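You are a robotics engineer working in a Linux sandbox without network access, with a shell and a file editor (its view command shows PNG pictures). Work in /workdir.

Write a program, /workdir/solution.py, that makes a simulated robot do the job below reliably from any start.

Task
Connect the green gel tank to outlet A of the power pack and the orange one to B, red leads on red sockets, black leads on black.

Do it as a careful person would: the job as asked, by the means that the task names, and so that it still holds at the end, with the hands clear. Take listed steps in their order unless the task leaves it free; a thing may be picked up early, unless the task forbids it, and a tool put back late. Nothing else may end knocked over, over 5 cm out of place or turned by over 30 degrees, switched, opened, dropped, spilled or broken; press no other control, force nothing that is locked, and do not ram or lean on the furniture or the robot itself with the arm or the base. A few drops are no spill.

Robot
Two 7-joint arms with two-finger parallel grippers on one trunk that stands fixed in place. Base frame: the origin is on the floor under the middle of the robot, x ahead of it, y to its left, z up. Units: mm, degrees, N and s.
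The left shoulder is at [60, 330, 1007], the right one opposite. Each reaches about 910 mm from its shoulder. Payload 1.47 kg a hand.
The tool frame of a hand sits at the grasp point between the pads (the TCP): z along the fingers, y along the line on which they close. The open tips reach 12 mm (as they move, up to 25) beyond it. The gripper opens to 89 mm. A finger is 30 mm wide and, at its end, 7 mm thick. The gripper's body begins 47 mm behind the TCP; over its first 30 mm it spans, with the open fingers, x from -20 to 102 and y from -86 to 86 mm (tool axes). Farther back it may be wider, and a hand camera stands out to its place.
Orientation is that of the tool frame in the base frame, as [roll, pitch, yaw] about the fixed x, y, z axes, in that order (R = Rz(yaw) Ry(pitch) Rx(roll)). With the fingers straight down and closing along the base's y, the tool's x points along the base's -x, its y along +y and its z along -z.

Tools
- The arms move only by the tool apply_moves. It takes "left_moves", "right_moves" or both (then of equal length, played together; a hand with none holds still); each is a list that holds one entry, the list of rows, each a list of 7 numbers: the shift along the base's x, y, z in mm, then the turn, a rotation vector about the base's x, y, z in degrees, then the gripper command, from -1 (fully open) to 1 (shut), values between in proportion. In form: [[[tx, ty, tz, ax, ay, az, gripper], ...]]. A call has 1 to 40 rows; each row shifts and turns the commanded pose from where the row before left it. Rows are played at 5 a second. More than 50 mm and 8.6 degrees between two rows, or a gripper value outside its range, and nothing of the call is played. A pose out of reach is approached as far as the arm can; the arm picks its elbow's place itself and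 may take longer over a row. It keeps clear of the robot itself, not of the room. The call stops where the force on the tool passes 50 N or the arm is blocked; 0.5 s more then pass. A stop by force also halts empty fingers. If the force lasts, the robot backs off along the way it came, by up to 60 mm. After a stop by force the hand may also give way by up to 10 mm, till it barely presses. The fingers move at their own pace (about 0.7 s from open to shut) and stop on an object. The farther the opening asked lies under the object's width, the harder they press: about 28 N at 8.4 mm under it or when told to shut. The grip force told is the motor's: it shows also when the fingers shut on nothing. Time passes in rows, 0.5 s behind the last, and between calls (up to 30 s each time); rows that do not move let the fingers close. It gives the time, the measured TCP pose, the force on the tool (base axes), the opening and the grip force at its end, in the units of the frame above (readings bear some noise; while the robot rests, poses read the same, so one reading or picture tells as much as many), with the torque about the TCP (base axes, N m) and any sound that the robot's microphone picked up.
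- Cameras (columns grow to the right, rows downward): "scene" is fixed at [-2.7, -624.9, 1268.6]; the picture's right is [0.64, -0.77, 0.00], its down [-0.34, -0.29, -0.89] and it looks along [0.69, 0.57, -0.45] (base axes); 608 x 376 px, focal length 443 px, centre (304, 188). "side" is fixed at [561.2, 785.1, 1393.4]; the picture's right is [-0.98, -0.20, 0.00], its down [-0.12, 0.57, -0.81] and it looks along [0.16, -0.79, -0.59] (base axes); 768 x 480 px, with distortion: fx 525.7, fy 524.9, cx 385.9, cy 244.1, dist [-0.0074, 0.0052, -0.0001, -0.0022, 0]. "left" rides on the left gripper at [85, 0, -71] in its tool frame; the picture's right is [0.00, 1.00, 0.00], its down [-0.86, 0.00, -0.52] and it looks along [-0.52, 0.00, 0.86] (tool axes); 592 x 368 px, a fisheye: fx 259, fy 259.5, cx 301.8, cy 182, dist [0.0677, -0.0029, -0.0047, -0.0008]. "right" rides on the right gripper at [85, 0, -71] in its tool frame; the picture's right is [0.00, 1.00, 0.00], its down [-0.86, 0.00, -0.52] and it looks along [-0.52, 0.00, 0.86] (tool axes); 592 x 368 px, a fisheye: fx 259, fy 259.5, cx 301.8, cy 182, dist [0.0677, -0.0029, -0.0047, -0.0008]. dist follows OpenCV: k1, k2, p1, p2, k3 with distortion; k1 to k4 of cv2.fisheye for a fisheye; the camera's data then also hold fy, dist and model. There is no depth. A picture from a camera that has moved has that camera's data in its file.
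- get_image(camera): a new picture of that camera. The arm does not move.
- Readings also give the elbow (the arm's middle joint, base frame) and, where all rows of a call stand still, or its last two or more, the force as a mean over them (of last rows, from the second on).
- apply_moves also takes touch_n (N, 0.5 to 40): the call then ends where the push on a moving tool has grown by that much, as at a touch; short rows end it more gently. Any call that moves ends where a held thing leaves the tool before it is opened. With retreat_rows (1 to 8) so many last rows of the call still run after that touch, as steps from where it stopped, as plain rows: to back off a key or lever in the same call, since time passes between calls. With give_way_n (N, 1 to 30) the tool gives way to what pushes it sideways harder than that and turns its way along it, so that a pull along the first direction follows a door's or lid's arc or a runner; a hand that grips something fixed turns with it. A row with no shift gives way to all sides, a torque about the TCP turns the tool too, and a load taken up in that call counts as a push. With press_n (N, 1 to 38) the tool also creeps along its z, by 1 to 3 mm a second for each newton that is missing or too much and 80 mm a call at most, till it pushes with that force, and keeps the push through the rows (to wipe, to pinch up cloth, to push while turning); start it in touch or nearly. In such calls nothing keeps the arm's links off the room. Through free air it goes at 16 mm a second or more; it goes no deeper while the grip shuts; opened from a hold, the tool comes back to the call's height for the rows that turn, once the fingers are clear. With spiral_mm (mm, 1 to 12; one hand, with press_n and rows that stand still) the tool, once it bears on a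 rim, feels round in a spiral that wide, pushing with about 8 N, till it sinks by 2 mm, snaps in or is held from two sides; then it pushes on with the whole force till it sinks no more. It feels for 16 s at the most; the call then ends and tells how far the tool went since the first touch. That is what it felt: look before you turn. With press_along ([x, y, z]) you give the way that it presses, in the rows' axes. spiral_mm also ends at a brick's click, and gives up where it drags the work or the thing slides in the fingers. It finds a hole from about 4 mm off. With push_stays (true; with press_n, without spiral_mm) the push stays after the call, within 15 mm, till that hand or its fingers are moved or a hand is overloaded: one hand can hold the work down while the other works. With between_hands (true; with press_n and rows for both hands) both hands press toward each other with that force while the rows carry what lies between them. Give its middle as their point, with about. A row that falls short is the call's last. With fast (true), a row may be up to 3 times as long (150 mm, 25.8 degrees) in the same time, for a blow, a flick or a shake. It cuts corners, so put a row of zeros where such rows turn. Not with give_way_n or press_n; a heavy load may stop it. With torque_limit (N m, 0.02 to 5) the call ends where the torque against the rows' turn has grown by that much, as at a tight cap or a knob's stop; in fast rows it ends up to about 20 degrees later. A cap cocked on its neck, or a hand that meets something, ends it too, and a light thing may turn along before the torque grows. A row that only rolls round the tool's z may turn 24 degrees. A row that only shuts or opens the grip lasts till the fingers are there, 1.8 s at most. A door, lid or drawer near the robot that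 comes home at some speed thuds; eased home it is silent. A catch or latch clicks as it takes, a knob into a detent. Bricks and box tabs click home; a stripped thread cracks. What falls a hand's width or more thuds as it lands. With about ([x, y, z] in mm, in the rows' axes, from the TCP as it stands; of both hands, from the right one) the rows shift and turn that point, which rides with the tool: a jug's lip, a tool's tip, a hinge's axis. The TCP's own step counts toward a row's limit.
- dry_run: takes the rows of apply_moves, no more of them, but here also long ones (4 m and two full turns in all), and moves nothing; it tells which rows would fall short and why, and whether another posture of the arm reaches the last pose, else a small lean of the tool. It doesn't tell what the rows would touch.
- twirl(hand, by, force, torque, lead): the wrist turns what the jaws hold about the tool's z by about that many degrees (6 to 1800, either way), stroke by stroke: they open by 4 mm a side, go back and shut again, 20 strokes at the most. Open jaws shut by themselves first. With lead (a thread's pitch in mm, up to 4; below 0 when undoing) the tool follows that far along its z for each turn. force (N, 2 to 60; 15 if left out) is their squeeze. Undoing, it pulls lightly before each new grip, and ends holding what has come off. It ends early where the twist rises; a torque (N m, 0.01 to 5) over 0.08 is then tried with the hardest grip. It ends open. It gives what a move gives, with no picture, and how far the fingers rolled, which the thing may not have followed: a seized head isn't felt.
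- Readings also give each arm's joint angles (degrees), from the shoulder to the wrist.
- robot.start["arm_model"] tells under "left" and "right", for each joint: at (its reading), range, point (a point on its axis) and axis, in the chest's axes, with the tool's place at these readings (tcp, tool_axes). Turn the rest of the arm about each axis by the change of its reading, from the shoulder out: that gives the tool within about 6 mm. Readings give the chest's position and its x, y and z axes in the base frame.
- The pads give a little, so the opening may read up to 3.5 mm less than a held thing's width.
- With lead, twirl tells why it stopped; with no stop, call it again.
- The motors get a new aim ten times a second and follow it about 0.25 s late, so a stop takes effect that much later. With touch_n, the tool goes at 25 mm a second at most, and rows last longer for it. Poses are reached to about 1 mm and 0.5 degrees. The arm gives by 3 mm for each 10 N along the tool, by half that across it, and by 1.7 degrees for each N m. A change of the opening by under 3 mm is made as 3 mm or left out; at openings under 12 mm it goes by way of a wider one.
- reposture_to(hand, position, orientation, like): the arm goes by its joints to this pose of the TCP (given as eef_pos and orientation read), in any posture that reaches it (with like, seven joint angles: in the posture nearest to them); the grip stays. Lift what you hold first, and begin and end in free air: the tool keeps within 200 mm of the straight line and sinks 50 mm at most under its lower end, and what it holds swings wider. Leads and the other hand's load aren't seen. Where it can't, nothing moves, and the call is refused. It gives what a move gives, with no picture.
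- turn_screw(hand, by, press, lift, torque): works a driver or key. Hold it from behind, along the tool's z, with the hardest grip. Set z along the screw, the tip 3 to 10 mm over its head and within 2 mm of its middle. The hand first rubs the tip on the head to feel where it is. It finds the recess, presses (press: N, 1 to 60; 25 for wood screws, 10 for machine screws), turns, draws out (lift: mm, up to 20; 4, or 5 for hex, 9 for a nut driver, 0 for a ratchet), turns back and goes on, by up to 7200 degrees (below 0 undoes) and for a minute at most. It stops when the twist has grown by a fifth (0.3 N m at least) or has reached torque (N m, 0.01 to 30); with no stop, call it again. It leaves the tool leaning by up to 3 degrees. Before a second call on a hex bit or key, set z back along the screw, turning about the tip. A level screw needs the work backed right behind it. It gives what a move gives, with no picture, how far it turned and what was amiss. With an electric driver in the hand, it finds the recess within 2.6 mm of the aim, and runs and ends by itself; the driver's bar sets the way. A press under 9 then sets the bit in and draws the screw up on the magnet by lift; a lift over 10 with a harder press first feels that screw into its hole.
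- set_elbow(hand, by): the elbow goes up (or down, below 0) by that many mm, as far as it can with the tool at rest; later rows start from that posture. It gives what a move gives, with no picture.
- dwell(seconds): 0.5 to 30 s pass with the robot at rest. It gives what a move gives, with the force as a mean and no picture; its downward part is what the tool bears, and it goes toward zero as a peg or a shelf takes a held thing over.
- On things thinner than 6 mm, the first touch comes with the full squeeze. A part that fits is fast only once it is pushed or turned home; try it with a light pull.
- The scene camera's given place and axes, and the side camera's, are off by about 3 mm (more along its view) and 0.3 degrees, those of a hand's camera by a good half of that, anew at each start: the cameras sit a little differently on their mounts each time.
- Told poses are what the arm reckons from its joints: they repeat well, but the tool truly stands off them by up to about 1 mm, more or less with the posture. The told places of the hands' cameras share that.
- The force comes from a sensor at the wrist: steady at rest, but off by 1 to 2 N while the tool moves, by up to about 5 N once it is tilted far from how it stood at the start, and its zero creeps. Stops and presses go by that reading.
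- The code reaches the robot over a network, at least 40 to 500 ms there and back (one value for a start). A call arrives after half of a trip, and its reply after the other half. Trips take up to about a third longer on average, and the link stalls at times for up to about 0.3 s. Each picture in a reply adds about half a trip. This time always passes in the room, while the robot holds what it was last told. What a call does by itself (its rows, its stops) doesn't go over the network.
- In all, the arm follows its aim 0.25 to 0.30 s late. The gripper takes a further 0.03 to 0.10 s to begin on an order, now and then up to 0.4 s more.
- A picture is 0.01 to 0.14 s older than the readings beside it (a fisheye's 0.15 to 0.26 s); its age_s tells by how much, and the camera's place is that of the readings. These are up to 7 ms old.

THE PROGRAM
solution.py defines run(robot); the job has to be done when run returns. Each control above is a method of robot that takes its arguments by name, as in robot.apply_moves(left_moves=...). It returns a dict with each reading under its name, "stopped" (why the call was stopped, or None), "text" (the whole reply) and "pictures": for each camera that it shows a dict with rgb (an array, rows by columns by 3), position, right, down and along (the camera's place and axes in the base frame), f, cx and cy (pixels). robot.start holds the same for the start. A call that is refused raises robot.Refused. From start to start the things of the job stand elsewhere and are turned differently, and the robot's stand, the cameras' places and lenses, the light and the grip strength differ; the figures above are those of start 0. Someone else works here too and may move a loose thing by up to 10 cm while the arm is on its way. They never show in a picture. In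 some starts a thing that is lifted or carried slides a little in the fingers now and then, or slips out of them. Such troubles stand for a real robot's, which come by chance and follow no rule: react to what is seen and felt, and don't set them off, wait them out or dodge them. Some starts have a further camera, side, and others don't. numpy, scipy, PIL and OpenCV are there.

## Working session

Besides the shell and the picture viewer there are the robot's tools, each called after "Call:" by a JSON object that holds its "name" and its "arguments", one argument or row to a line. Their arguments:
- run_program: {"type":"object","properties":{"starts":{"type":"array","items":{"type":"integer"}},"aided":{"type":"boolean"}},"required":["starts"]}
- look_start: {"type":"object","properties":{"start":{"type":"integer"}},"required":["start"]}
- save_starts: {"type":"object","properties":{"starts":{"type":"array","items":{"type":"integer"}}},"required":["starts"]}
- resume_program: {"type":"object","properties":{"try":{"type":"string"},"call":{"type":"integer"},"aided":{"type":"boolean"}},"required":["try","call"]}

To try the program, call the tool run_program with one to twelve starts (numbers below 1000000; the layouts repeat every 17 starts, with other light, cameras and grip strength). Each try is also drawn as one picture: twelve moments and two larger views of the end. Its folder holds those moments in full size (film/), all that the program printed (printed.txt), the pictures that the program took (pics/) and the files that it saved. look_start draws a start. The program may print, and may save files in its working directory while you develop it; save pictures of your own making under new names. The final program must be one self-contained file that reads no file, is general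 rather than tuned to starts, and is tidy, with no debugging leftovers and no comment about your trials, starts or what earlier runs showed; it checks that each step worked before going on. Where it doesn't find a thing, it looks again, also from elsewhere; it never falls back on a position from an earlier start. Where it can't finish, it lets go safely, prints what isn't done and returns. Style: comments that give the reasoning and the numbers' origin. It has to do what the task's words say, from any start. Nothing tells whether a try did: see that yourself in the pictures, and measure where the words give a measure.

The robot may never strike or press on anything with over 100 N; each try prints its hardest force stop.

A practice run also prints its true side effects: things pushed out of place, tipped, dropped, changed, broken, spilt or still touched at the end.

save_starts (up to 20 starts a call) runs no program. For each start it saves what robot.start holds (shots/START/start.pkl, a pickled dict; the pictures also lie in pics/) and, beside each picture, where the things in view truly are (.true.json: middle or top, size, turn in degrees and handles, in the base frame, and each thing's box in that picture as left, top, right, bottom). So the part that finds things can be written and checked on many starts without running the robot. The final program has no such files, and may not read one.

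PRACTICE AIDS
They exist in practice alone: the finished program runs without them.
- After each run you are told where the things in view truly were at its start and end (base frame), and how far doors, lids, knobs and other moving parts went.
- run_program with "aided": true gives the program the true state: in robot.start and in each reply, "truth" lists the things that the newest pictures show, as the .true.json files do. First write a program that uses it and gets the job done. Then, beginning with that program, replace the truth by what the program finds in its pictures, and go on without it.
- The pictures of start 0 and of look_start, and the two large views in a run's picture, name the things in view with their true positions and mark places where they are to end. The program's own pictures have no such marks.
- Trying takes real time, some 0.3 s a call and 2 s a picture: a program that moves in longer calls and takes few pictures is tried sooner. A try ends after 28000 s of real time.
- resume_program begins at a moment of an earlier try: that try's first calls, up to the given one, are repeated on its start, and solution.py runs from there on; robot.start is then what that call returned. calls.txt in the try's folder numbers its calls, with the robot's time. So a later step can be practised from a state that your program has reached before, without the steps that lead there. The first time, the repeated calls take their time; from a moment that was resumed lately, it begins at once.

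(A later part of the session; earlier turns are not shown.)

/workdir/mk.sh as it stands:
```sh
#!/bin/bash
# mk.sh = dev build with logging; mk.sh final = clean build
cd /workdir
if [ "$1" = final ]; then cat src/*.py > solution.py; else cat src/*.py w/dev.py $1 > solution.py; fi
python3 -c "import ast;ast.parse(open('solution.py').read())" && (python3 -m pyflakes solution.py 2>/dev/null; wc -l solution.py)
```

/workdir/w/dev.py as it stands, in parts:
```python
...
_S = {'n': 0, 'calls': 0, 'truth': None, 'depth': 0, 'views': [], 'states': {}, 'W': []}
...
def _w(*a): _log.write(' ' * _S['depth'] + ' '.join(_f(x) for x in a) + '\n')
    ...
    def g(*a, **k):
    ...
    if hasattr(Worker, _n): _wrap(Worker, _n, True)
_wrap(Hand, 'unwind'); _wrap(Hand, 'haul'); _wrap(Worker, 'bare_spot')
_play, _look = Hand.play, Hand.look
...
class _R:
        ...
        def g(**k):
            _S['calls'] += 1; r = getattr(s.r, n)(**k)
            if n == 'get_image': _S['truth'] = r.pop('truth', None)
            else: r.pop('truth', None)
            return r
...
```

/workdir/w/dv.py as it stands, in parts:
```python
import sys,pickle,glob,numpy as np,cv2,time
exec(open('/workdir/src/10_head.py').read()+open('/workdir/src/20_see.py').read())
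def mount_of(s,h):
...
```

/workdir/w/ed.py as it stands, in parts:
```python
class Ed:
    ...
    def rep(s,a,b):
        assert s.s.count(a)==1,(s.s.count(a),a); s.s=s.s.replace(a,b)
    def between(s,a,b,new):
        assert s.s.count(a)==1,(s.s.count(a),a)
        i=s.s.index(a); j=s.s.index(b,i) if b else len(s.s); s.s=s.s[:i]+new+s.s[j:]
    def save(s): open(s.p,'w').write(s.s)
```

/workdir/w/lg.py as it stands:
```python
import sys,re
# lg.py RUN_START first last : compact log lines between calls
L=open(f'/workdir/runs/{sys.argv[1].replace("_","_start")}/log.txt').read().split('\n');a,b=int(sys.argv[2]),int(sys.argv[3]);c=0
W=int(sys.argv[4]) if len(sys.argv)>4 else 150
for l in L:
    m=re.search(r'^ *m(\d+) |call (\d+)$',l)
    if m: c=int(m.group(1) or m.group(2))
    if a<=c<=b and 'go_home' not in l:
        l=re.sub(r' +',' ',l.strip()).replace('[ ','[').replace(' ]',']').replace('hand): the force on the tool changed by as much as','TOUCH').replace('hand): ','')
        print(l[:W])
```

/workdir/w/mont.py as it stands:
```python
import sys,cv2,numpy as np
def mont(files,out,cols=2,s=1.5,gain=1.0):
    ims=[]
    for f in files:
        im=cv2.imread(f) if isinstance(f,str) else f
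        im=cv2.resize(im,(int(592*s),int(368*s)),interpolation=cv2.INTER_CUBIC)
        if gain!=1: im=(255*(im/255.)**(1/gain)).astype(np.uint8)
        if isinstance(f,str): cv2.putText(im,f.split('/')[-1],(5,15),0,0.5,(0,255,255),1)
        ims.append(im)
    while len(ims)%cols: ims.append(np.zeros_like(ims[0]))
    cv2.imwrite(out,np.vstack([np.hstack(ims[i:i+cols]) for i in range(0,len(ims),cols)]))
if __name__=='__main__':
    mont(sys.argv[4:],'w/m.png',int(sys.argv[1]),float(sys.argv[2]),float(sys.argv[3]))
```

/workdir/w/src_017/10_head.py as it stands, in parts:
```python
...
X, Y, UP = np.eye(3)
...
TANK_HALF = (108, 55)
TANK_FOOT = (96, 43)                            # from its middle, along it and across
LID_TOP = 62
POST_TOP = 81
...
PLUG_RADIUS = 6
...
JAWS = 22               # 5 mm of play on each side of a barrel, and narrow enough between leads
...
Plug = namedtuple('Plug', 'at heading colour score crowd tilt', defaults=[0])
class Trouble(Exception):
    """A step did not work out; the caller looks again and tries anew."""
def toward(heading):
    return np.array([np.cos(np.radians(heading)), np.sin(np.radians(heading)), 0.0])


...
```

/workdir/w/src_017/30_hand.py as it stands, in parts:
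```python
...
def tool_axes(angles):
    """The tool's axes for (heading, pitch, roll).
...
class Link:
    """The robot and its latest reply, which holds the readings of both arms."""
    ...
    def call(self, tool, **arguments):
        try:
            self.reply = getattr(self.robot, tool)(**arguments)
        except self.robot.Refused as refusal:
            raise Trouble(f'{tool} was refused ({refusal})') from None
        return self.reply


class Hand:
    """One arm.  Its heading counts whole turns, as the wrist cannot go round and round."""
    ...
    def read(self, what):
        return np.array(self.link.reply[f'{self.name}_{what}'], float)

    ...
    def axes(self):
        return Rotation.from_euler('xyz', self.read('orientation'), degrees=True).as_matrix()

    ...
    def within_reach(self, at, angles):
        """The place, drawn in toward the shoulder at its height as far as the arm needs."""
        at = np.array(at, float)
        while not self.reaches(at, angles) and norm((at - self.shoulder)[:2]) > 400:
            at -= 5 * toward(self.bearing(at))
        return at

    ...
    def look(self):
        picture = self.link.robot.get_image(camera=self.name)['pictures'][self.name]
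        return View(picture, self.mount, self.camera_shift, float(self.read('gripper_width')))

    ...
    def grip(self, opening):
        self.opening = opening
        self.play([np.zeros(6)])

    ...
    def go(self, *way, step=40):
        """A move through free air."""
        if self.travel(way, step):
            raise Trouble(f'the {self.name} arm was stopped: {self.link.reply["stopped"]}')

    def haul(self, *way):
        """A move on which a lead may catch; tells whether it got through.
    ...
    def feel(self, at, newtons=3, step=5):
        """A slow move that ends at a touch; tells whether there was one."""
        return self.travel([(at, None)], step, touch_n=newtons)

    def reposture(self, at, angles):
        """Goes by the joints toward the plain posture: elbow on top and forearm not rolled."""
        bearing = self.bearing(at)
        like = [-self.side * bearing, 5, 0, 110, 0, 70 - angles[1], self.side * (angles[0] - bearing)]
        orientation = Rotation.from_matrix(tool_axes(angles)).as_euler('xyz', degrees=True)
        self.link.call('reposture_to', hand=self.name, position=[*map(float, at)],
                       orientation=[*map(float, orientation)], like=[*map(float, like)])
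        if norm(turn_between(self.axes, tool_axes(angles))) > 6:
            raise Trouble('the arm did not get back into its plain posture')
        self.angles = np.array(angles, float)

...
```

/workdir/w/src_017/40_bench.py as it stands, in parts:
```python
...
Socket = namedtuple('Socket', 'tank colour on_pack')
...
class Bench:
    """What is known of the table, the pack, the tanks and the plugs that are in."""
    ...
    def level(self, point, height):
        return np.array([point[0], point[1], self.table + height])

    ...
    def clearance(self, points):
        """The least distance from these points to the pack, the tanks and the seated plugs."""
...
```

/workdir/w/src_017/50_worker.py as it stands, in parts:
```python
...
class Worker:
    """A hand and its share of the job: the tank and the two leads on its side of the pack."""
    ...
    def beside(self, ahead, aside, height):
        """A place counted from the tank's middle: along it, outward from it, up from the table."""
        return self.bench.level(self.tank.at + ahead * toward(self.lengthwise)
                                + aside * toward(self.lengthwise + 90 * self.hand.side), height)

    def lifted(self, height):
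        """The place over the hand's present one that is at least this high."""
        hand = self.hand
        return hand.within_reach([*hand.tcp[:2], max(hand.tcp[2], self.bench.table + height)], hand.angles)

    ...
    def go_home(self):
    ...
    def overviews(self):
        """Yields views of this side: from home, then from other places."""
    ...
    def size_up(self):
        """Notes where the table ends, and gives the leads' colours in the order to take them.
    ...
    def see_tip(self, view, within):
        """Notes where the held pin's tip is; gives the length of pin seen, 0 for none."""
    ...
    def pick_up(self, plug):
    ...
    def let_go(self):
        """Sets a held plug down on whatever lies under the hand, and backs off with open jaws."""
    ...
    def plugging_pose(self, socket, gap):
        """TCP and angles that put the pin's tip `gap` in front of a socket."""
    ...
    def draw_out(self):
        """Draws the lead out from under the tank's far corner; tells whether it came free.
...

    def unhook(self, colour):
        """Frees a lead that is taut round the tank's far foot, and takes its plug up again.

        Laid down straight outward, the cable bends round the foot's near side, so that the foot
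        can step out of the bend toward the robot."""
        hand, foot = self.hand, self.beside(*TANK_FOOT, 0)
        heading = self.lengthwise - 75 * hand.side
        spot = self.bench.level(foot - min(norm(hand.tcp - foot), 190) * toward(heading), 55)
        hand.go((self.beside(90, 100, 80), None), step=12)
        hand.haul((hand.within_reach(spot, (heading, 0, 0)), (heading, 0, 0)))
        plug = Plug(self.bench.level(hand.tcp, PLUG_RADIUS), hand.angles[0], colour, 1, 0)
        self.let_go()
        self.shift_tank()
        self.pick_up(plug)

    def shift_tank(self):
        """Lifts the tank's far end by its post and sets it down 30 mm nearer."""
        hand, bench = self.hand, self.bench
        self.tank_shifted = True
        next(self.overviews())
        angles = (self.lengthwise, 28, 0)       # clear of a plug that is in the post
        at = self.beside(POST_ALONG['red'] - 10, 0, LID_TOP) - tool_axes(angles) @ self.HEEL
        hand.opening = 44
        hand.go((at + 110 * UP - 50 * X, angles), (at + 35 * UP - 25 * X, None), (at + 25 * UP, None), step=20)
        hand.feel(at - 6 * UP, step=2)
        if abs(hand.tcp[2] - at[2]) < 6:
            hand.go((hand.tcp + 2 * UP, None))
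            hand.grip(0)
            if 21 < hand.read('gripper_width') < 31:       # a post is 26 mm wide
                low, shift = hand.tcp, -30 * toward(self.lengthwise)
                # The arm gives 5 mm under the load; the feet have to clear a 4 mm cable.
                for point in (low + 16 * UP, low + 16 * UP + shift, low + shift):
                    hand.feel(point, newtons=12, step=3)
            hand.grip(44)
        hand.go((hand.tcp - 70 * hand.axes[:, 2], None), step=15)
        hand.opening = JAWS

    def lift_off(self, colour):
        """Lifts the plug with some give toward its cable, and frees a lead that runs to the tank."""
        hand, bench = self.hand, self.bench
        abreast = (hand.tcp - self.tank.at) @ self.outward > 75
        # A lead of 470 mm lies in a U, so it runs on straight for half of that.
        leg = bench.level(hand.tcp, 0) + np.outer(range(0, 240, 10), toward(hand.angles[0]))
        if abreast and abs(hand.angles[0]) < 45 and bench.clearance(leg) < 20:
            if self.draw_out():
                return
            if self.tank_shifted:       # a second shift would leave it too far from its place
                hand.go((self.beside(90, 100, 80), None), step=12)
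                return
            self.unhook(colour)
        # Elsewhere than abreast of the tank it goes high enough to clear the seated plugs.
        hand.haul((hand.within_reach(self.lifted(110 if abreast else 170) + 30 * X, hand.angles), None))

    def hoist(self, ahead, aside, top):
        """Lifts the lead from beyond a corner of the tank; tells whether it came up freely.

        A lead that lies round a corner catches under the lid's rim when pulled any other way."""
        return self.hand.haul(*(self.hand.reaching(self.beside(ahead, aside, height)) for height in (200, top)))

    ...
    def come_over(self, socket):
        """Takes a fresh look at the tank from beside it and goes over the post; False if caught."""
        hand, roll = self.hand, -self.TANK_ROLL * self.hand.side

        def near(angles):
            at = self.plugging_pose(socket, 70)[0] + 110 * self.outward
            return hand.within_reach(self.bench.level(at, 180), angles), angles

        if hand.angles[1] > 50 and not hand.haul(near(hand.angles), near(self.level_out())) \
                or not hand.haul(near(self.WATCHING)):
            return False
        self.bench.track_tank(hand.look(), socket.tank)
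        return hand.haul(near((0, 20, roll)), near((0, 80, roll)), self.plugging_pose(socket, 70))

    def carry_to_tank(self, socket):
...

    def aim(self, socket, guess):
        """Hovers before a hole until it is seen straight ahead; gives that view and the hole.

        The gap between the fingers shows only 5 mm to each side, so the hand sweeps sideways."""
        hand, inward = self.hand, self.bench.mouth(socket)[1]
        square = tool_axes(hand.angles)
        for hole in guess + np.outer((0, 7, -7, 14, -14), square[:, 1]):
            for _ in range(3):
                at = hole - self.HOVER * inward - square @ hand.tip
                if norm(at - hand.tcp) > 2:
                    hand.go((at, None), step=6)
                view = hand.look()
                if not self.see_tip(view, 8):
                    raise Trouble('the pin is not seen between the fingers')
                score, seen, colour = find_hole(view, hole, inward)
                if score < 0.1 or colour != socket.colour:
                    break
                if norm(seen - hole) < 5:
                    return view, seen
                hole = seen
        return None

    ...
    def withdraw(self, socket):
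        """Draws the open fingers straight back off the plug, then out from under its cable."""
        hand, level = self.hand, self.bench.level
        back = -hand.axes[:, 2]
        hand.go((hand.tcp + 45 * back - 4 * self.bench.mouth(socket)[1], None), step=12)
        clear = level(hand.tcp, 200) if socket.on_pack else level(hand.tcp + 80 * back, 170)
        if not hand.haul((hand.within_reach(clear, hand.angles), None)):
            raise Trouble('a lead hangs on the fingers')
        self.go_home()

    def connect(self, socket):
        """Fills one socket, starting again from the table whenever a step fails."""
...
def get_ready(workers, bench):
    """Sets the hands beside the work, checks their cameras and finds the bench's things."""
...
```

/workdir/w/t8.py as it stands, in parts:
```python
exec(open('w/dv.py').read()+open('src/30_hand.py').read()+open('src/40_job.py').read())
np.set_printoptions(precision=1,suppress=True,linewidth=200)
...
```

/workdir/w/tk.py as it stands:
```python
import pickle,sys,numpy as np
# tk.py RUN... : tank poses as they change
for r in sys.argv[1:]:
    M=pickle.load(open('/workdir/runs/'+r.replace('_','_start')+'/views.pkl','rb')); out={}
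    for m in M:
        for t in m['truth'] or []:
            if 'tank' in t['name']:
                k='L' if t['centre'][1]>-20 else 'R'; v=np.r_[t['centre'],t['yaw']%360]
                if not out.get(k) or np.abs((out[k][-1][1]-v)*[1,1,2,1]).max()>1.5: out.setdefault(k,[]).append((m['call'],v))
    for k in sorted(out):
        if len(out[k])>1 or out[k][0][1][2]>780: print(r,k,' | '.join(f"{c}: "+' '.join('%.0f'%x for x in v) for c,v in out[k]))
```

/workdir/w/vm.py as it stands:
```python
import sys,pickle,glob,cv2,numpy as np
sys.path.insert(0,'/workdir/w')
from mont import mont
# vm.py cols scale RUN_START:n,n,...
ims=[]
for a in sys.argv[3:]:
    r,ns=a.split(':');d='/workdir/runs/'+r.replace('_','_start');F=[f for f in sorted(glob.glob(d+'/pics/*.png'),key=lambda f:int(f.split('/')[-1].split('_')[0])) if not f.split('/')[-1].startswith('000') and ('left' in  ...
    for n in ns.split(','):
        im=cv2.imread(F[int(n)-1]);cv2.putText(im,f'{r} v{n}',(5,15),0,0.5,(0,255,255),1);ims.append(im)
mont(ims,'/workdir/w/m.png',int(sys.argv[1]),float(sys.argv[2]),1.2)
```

View /workdir/w/m.png

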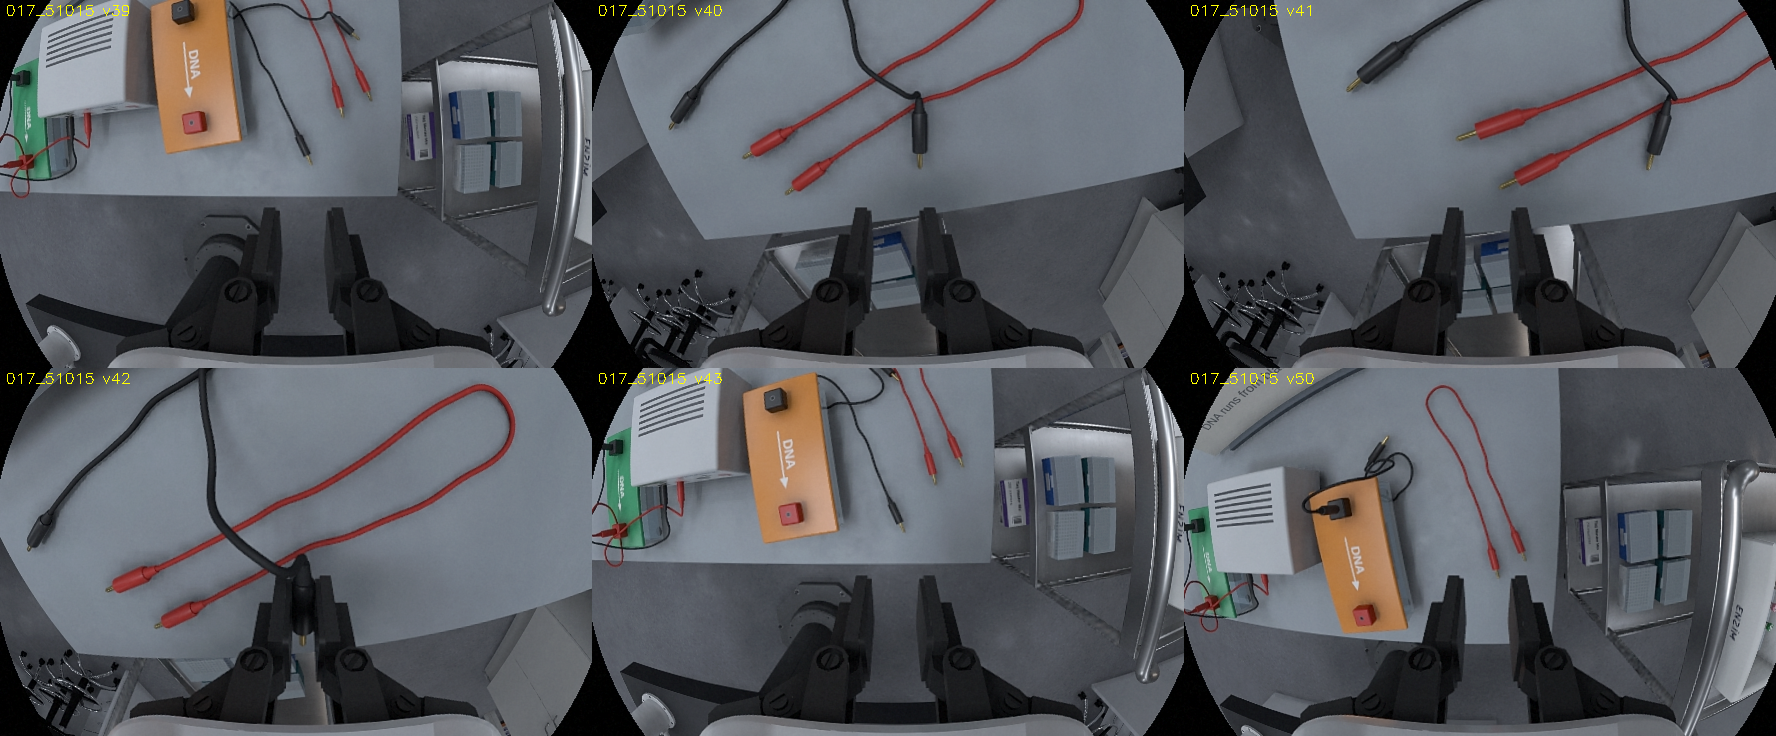

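```bash
cd /workdir && python3 w/tk.py 014_34015 && cat > w/x3.py <<'E'

def _run(robot):
    link, bench = Link(robot), Bench()
    W = [Worker(Hand(link, name), bench) for name in ('left', 'right')]
    W[0].helper, W[1].helper = W[::-1]
    get_ready(W, bench)
    w = W[1]; hand = w.hand
    w.size_up()
    def snap(tag):
        for cam in ('scene', 'side'):
            try:
                r = robot.get_image(camera=cam)
                cv2.imwrite(f'x_{tag}_{cam}.png', np.asarray(r['pictures'][cam]['rgb'])[..., ::-1])
                _w(tag, [(t['name'][:9], np.array(t['centre']), t['tilt']) for t in _S['truth'] if t['centre'][1] < -100 and t['centre'][1] > -500])
            except Exception as e: _w(repr(e))
    def corner():
        # camera low beside the tank: tool x down is impossible, so roll the hand
        for ahead in (20, 80):
            ang = (0, 0, 70)
            hand.go((w.beside(ahead - 60, 150, 150), (0, 10, 40)), (w.beside(ahead - 60, 100, 62), ang), step=25)
            hand.look()
        hand.go((w.beside(0, 150, 150), (0, 10, 40)))
        w.go_home()
    corner(); snap('a')
    angles = (w.lengthwise, 28, 0)
    at = w.beside(66, 0, LID_TOP) - tool_axes(angles) @ w.HEEL
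    hand.opening = 44
    hand.go((at + 110 * UP - 50 * X, angles), (at + 35 * UP - 25 * X, None), (at + 25 * UP, None), step=20)
    hand.feel(at - 6 * UP, step=2)
    hand.go((hand.tcp + 2 * UP, None)); hand.grip(0); low = hand.tcp
    for h in (16, 30, 45):
        hand.feel(low + h * UP, newtons=12, step=3); snap('h%d' % h); hand.look()
    hand.feel(low, newtons=12, step=3); hand.grip(44)
    hand.go((hand.tcp - 70 * hand.axes[:, 2], None), step=15); hand.opening = JAWS
    w.go_home(); hand.look(); snap('z'); corner()
E
./mk.sh w/x3.py
```

```text
014_34015 R 5: 686 -206 781 184 | 262: 683 -215 781 180
1548 solution.py
```

Call:
{"name": "run_program", "arguments": {
  "starts": [51015],
  "aided": true
}}

```text
start 51015: the program ran to its end; ended at 119 s after 58 calls; force stops 0; side effects: none; picture: runs/018_start51015/film.png
truly, at the start (base frame, mm): red lead middle [795.0, 270.0, 742.0]; red banana plug middle [640.0, 264.0, 746.0], turned -96.0 degrees; red banana plug middle [645.0, 309.0, 746.0], turned -96.0 degrees; black lead middle [732.0, 367.0, 742.0]; black banana plug middle [577.0, 378.0, 746.0], turned -103.0 degrees; black banana plug middle [587.0, 422.0, 746.0], turned -103.0 degrees; black lead middle [705.0, -266.0, 742.0]; black banana plug middle [556.0, -308.0, 746.0], turned -66.0 degrees; black banana plug middle [574.0, -349.0, 746.0], turned -66.0 degrees; red lead middle [801.0, -358.0, 742.0]; red banana plug middle [652.0, -397.0, 746.0], turned -67.0 degrees; red banana plug middle [669.0, -439.0, 746.0], turned -67.0 degrees; electrophoresis tank middle [650.0, 148.0, 780.0], turned -179.0 degrees
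truly, at the end (base frame, mm): red lead middle [795.0, 270.0, 742.0]; red banana plug middle [640.0, 264.0, 746.0], turned -96.0 degrees; red banana plug middle [645.0, 309.0, 746.0], turned -96.0 degrees; black lead middle [732.0, 367.0, 742.0]; black banana plug middle [577.0, 378.0, 746.0], turned -103.0 degrees; black banana plug middle [587.0, 422.0, 746.0], turned -103.0 degrees; black lead middle [706.0, -267.0, 742.0]; black banana plug middle [556.0, -308.0, 746.0], turned -66.0 degrees; black banana plug middle [575.0, -349.0, 746.0], turned -66.0 degrees; red lead middle [801.0, -358.0, 742.0]; red banana plug middle [652.0, -397.0, 746.0], turned -67.0 degrees; red banana plug middle [669.0, -439.0, 746.0], turned -67.0 degrees; electrophoresis tank middle [650.0, 148.0, 780.0], turned -179.0 degrees; electrophoresis tank middle [708.0, -200.0, 781.0], turned -175.0 degrees; gel power pack middle [720.0, -25.0, 787.0], turned -89.0 degrees
```

```bash
cd /workdir && ls runs/018_start51015; python3 w/lg.py 018_51015 22 60 200 | grep -v "^= find" | cut -c1-230; python3 w/vm.py 2 1.5 018_51015:10,11,16,17
```

```text
calls.txt
film
film.png
log.txt
pics
printed.txt
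solution.py
states.pkl
views.pkl
x_a_scene.png
x_a_side.png
x_h16_scene.png
x_h16_side.png
x_h30_scene.png
x_h30_side.png
x_h45_scene.png
x_h45_side.png
x_z_scene.png
x_z_side.png
m22 r t65 15 [653.9 -308.1 802.4] F [-0.3 -0.6 0.] w 21.6 J [-12 58 -11 76 70 95 -49]
v9 right (b [556 -308 746] -66 90) (b [574 -349 746] -66 90) (r [652 -397 746] -67 90) (r [669 -439 746] -67 90)
m24 r t68 13 [713.6 -303.2 802.8] F [-0.3 -0.7 -0.1] w 21.6 J [-14 71 -9 52 71 96 -38]
v10 right (b [556 -308 746] -66 90) (b [574 -349 746] -66 90) (r [652 -397 746] -67 90) (r [669 -439 746] -67 90)
m26 r t71 7 [698. -353.9 890.3] F [-0.2 -0.5 -0.3] w 21.6 J [1 42 -24 80 58 78 -44]
m27 r t75 13 [543.7 -344.1 1029.8] F [0. -0.1 -0.3] w 21.6 J [18 -14 -18 127 -6 46 4]
KeyError('tilt')
KeyError('tilt')
m30 r t80 19 [751.2 -200.3 856.3] F [-0.2 -0.6 -0.1] w 43.6 J [21 37 -11 96 7 20 3]
m31 r t84 16 [753.1 -200. 829.9] F [0.1 -0.4 1.] w 43.6 J [20 40 -10 96 7 17 3] TOUCH
m32 r t85 2 [753. -200.2 831.6] F [0.1 -0.4 -0.3] w 43.6 J [20 40 -10 96 7 17 3]
m33 r t87 1 [752.8 -199.9 831.4] F [0.5 0.7 -0.5] w 26.0 J [20 40 -10 96 7 17 3]
m34 r t89 6 [752.6 -201. 847.5] F [-1. 0. -9.4] w 26.0 J [20 38 -11 96 7 19 3]
KeyError('tilt')
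KeyError('tilt')
v11 right (b [556 -308 746] -66 90) (b [574 -349 746] -66 90) (r [652 -397 746] -67 90) (r [669 -439 746] -67 90)
m38 r t92 5 [753. -199.5 861.7] F [-1. -0.6 -9.5] w 26.0 J [21 37 -11 95 7 21 3]
KeyError('tilt')
KeyError('tilt')
v12 right (b [556 -308 746] -66 90) (b [574 -349 746] -66 90) (r [652 -397 746] -67 90) (r [669 -439 746] -67 90)
m42 r t94 5 [752.5 -200.1 875.3] F [-1.3 -0.5 -9.4] w 26.0 J [20 35 -11 95 7 23 3]
KeyError('tilt')
KeyError('tilt')
v13 right (b [556 -308 746] -66 90) (b [574 -349 746] -66 90) (r [652 -397 746] -67 90) (r [669 -439 746] -67 90)
m46 r t98 15 [756.3 -199.7 866.7] F [-1.5 -0.4 -10.] w 26.0 J [20 37 -11 94 6 22 3] TOUCH
m47 r t99 1 [757.7 -199.5 869.5] F [-0.1 -0.2 -0.2] w 44.0 J [20 37 -11 94 6 22 3]
m48 r t101 6 [724.5 -202.1 930.3] F [0. -0.4 -0.1] w 44.0 J [23 26 -13 101 4 27 5]
m49 r t104 9 [542.9 -344.5 1030.] F [0.1 -0.4 -0.3] w 22.0 J [17 -14 -18 127 -6 46 3]
v14 right (b [556 -308 746] -66 90) (b [575 -349 746] -66 90) (r [652 -397 746] -67 90) (r [669 -439 746] -67 90)
KeyError('tilt')
KeyError('tilt')
m53 r t109 15 [654.4 -307.1 803.5] F [-0.1 -0.5 -0.2] w 22.0 J [-12 58 -12 76 70 95 -49]
v15 right (b [556 -308 746] -66 90) (b [575 -349 746] -66 90) (r [652 -397 746] -67 90) (r [669 -439 746] -67 90)
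m55 r t113 13 [712.6 -303.1 802.] F [-0.5 -0.9 -0.1] w 22.0 J [-14 71 -9 53 72 97 -39]
v16 right (b [556 -308 746] -66 90) (b [575 -349 746] -66 90) (r [652 -397 746] -67 90) (r [669 -439 746] -67 90)
m57 r t115 7 [697.6 -355. 891.2] F [0. -0.3 -0.4] w 22.0 J [0 41 -23 80 57 77 -44]
m58 r t119 13 [543.9 -344.1 1030.3] F [0. -0.2 -0.1] w 22.0 J [18 -14 -19 127 -6 46 2]
real 134.50
Traceback (most recent call last):
  File "/workdir/w/vm.py", line 9, in <module>
    im=cv2.imread(F[int(n)-1]);cv2.putText(im,f'{r} v{n}',(5,15),0,0.5,(0,255,255),1);ims.append(im)
                  ~^^^^^^^^^^
IndexError: list index out of range
```

View /workdir/w/m.png

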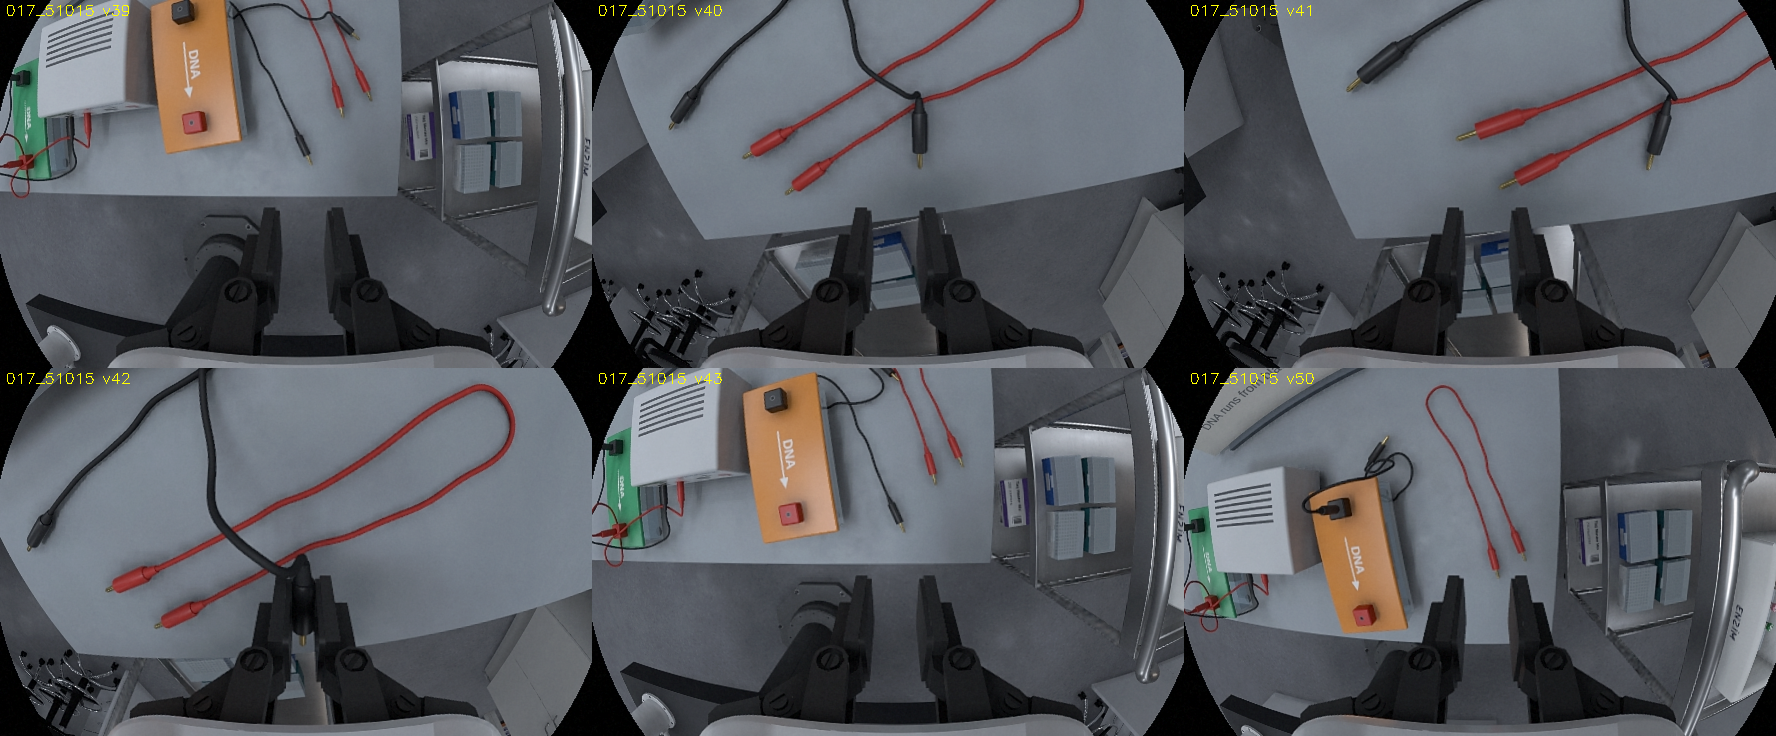

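```bash
cd /workdir && ls runs/018_start51015/pics | grep right.png | tr '\n' ' '; python3 - <<'E'
import cv2,glob,numpy as np
d='runs/018_start51015/'
F=sorted(glob.glob(d+'pics/*_right.png'))
top=[cv2.resize((255*(cv2.imread(f)/255.)**0.7).astype(np.uint8),None,fx=1.5,fy=1.5,interpolation=cv2.INTER_CUBIC) for f in (F[-7],F[-1])]
row=[]
for t in ('a','h16','h45','z'):
    im=cv2.imread(d+f'x_{t}_scene.png')[170:330,260:460]
    im=cv2.resize((255*(im/255.)**0.7).astype(np.uint8),(444,355),interpolation=cv2.INTER_CUBIC); cv2.putText(im,t,(5,20),0,0.7,(0,255,255),2); row.append(im)
cv2.imwrite('w/m.png',np.vstack([np.hstack(top),np.hstack(row)]))
E
```

```text
000_right.png 008_right.png 014_right.png 020_right.png 021_right.png 027_right.png 030_right.png 032_right.png 047_right.png 051_right.png 055_right.png 061_right.png 065_right.png 068_right.png 
```

View /workdir/w/m.png

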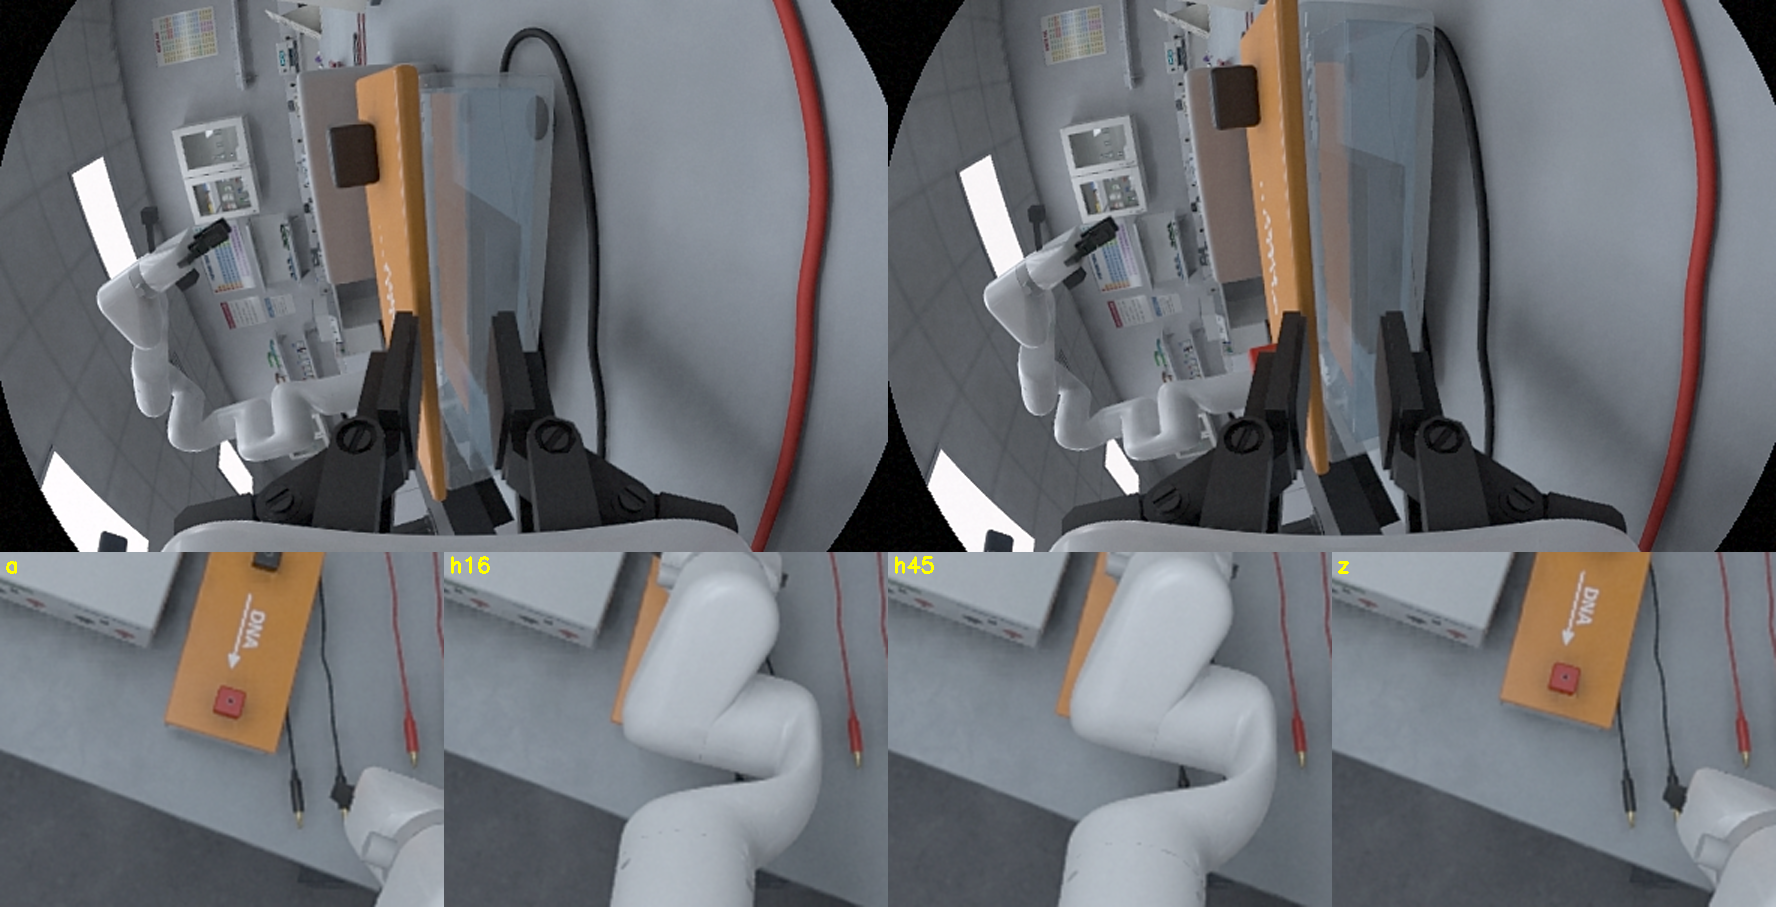

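```bash
cd /workdir
python3 w/lg.py 017_51014 391 450 150 | grep -v "^m[0-9]* l\|find_pack\|find_tank\|^< " | grep "find_tip\|held\|find_hole\|^>\|!!\|TOUCH\|fit_plug" | cut -c1-150 | head -48
```

```text
> connect right (orange red True) call 391
> spot_plug right red call 391
> pick_up right ([632.4 -415.6 746.7] 65.25 red 0.80 0.00 0) call 392
> close_look right ([632.4 -415.6 746.7] 65.25 red 0.80 0.00 0) call 392
= fit_plug (v55 v56) ([633.7 -417.1 746.7] 64.91 red 0.98 0.00 0) -> ([633.3 -418. 743.1] 64.85 red 0.98 0.00 -2.68)
> grasp right ([633.8 -417. 746.7] 64.85 red 0.98 0.00 0) call 396
> straddle right [636.5 -411.1 765.7] (64.85 0 0) call 396
m400 r t846 11 [636.4 -411.4 765.6] F [0. -0.1 1.7] w 22.1 J [-6 36 -3 101 2 43 -75] TOUCH
held truth centre in tool [-5.7 0.5 19.7] tilt 90
= find_tip v57 [-35.5 0. 19.4] 9 -> (0.14 [-33. -0.1 19.4] 10.00)
> lift_off right red call 403
> carry_to_pack right (orange red True) call 404
> hoist right 120 130 370 call 405
> approach right (orange red True) call 410
held truth centre in tool [-6.7 -0.8 18.3] tilt 93
= find_tip v59 [-33. -0.1 19.4] 8 -> (0.06 [-35.5 -0.3 19.4] 9.50)
!! approach Trouble('the pin is not seen between the fingers') at 416
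> recover right red call 416
> lay_out right red call 416
held truth centre in tool [-6. 0.6 18.2] tilt 74
> let_go right call 423
m425 r t943 6 [652.7 -362.9 765.6] F [1.2 -0.5 0.9] w 10.9 J [15 41 -21 97 18 46 -15] TOUCH
> spot_plug right red call 428
> pick_up right ([647.1 -364. 746.7] -15.88 red 1.00 0.00 0) call 429
> close_look right ([647.1 -364. 746.7] -15.88 red 1.00 0.00 0) call 429
= fit_plug (v62 v63) ([646.2 -363.9 746.7] -16.15 red 0.99 0.00 0) -> ([645.4 -363.6 743.9] -16.17 red 0.99 0.00 -3.64)
> grasp right ([646.3 -363.9 746.7] -16.17 red 0.99 0.00 0) call 433
> straddle right [652.6 -365.7 765.7] (-16.17 0 0) call 433
m437 r t965 11 [652.9 -365.7 765.5] F [1. -0.7 1.] w 22.1 J [14 40 -21 97 18 46 2] TOUCH
held truth centre in tool [-6. 0. 19.5] tilt 91
= find_tip v64 [-35.5 0. 19.3] 9 -> (0.15 [-34.8 -0.1 19.3] 10.50)
> lift_off right red call 440
> carry_to_pack right (orange red True) call 441
> hoist right 120 130 370 call 442
> approach right (orange red True) call 447
```

```bash
cd /workdir && python3 - <<'E'
import cv2,glob,numpy as np,re
d='runs/017_start51014/'
F=[f for f in sorted(glob.glob(d+'pics/*.png')) if re.search('left|right',f) and not f.split('/')[-1].startswith('000')]
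ims=[cv2.resize(cv2.imread(F[n-1])[220:340,240:360],None,fx=4,fy=4,interpolation=cv2.INTER_CUBIC) for n in (57,59,66)]
cv2.imwrite('w/m.png',np.hstack(ims))
E
grep -h find_tip runs/017_*/log.txt | python3 -c "
import sys,re,numpy as np
R=[]
for l in sys.stdin:
    m=re.search(r'\[(.*?)\] (\d) -> \((\S+) \[(.*?)\] (\S+)\)',l); g=np.array(m[1].split(),float);t=np.array(m[4].split(),float)
    R.append((int(m[2]),float(m[3]),t[0]-g[0],t[1]-g[1],float(m[5])))
R=np.array(R)
for w in (9,8):
    r=R[R[:,0]==w]; print(w,len(r),'score',np.percentile(r[:,1],[0,3,10,50]),'dx',np.percentile(r[:,2],[0,3,50,97,100]),'len',np.percentile(r[:,4],[0,3,50]))
print(R[R[:,1]<0.1])"
```

```text
9 99 score [0.11 0.12 0.13 0.15] dx [-4.4   -3.8   -1.1    3.712  4.3  ] len [8.75 8.75 9.5 ]
8 117 score [0.06 0.13 0.14 0.2 ] dx [-4.9  -3.36 -0.7   1.    1.4 ] len [ 2.75  7.5  10.75]
[[ 8.    0.06 -2.5  -0.2   9.5 ]]
```

View /workdir/w/m.png

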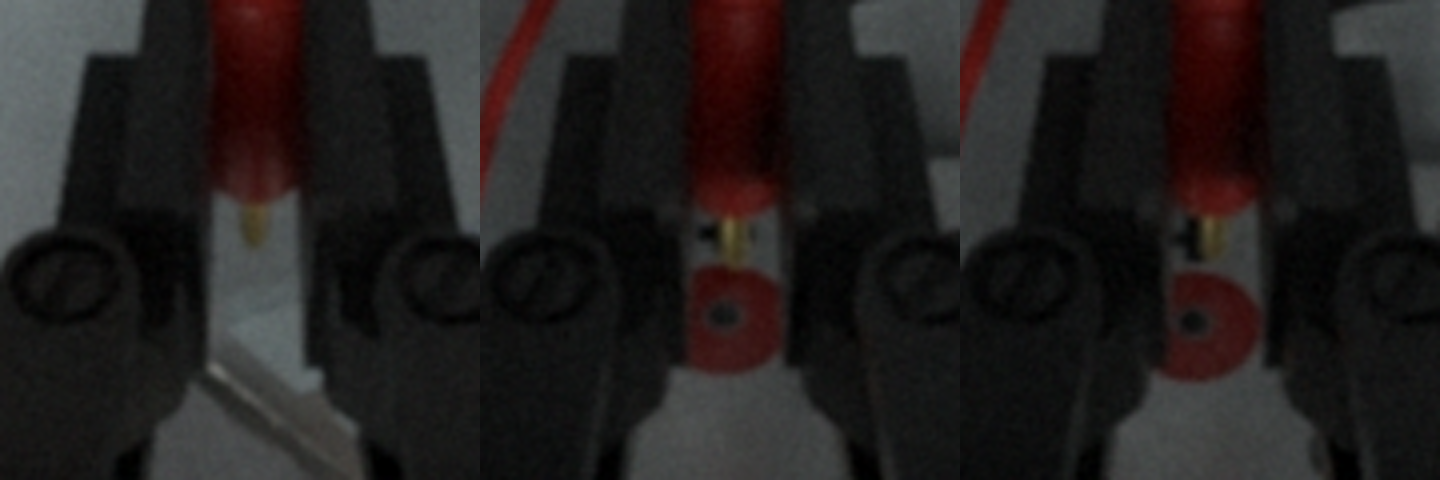

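```bash
cd /workdir && python3 - <<'E'
import sys; sys.path.insert(0,'w')
from ed import Ed
e=Ed('30_hand.py')
e.rep('''    def reposture(self, at, angles):''','''    def raise_elbow(self):
        """Tipping the tool up swings the elbow out and down, toward what stands beside the table."""
        if self.read('elbow')[2] < self.shoulder[2] + 180 and abs(self.read('joint angles')[2]) > 15:
            with suppress(Trouble):
                self.link.call('set_elbow', hand=self.name, by=150.0)

    def reposture(self, at, angles):''')
e.save()
e=Ed('10_head.py')
e.rep('''TANK_FOOT = (96, 43)                            # from its middle, along it and across
''','')
e.save()
e=Ed('50_worker.py')
e.between('    def unhook(self, colour):','    def shift_tank(self):','')
e.rep('''        """Lifts the tank's far end by its post and sets it down 30 mm nearer."""''','''        """Lifts the tank by its far post and steps its foot out of the bend of a lead's U.

        The step is 35 mm ahead and 10 outward, which leaves the tank within 5 cm of its place."""''')
e.rep("low, shift = hand.tcp, -30 * toward(self.lengthwise)","low, shift = hand.tcp, self.beside(35, 10, 0) - self.beside(0, 0, 0)")
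e.rep("for point in (low + 16 * UP, low + 16 * UP + shift, low + shift):","for point in (low + 15 * UP, low + 15 * UP + shift, low + shift):")
e.rep('''        hand.go((hand.tcp - 70 * hand.axes[:, 2], None), step=15)
        hand.opening = JAWS
''','''        hand.go((hand.tcp - 70 * hand.axes[:, 2], None), step=15)
        hand.opening = JAWS
        next(self.overviews())
''')
e.between("        if abreast and abs(hand.angles[0]) < 45","    def hoist(self",'''        if not (abreast and abs(hand.angles[0]) < 45 and bench.clearance(leg) < 20):
            # Elsewhere than abreast of the tank it goes high enough to clear the seated plugs.
            hand.haul((hand.within_reach(self.lifted(110 if abreast else 170) + 30 * X, hand.angles), None))
            return
        start = hand.tcp, hand.angles
        while not self.draw_out():
            hand.go((self.beside(60, 85, 70), None), step=12)
            hand.haul((self.beside(0, 90, 60), None), start)
            plug = Plug(bench.level(hand.tcp, PLUG_RADIUS), hand.angles[0], colour, 1, 0)
            self.let_go()
            if self.tank_shifted:
                raise Trouble('the lead stays hooked under the tank')
            self.shift_tank()
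            self.pick_up(plug)

''')
e.rep('''        return hand.haul(near((0, 20, roll)), near((0, 80, roll)), self.plugging_pose(socket, 70))
''','''        for pose in (*(near((0, pitch, roll)) for pitch in (20, 50, 80)), self.plugging_pose(socket, 70)):
            if not hand.haul(pose):
                return False
            hand.raise_elbow()
        return True
''')
e.rep('''                view = hand.look()
                if not self.see_tip(view, 8):
                    raise Trouble('the pin is not seen between the fingers')
''','''                view = self.view_with_pin(inward)
''')
e.rep('''    def aim(self, socket, guess):''','''    def view_with_pin(self, inward):
        """A view in which the pin's tip is found; backing off changes what lies behind it."""
        hand = self.hand
        for _ in range(3):
            view = hand.look()
            if self.see_tip(view, 8):
                return view
            hand.go((hand.tcp - 6 * inward, None))
        raise Trouble('the pin is not seen between the fingers')

    def aim(self, socket, guess):''')
e.rep('''            raise Trouble('a lead hangs on the fingers')
''','''            raise Trouble('a lead hangs on the fingers')
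        hand.raise_elbow()
''')
e.save()
E
sed -i "s/^_wrap(Hand, 'unwind');/_re = Hand.raise_elbow\ndef _r2(self):\n    a = self.read('elbow'); n = _S['calls']; _re(self)\n    if n != _S['calls']: _w('e%d' % _S['calls'], a, self.read('elbow'), self.tcp, np.round(self.read('joint angles')).astype(int), self.link.reply['stopped'])\nHand.raise_elbow = _r2\n_wrap(Hand, 'unwind');/" w/dev.py
cat > w/x2.py <<'E'

def _run(robot):
    link, bench = Link(robot), Bench()
    W = [Worker(Hand(link, name), bench) for name in ('left', 'right')]
    W[0].helper, W[1].helper = W[::-1]
    get_ready(W, bench)
    w = W[1]
    w.size_up()
    for on_pack in (False, True):
        w.connect(Socket(w.tank_name, 'black', on_pack))
    next(w.overviews())
    print(sorted(map(tuple, bench.seated)))
E
./mk.sh w/x2.py
```

```text
1541 solution.py
```

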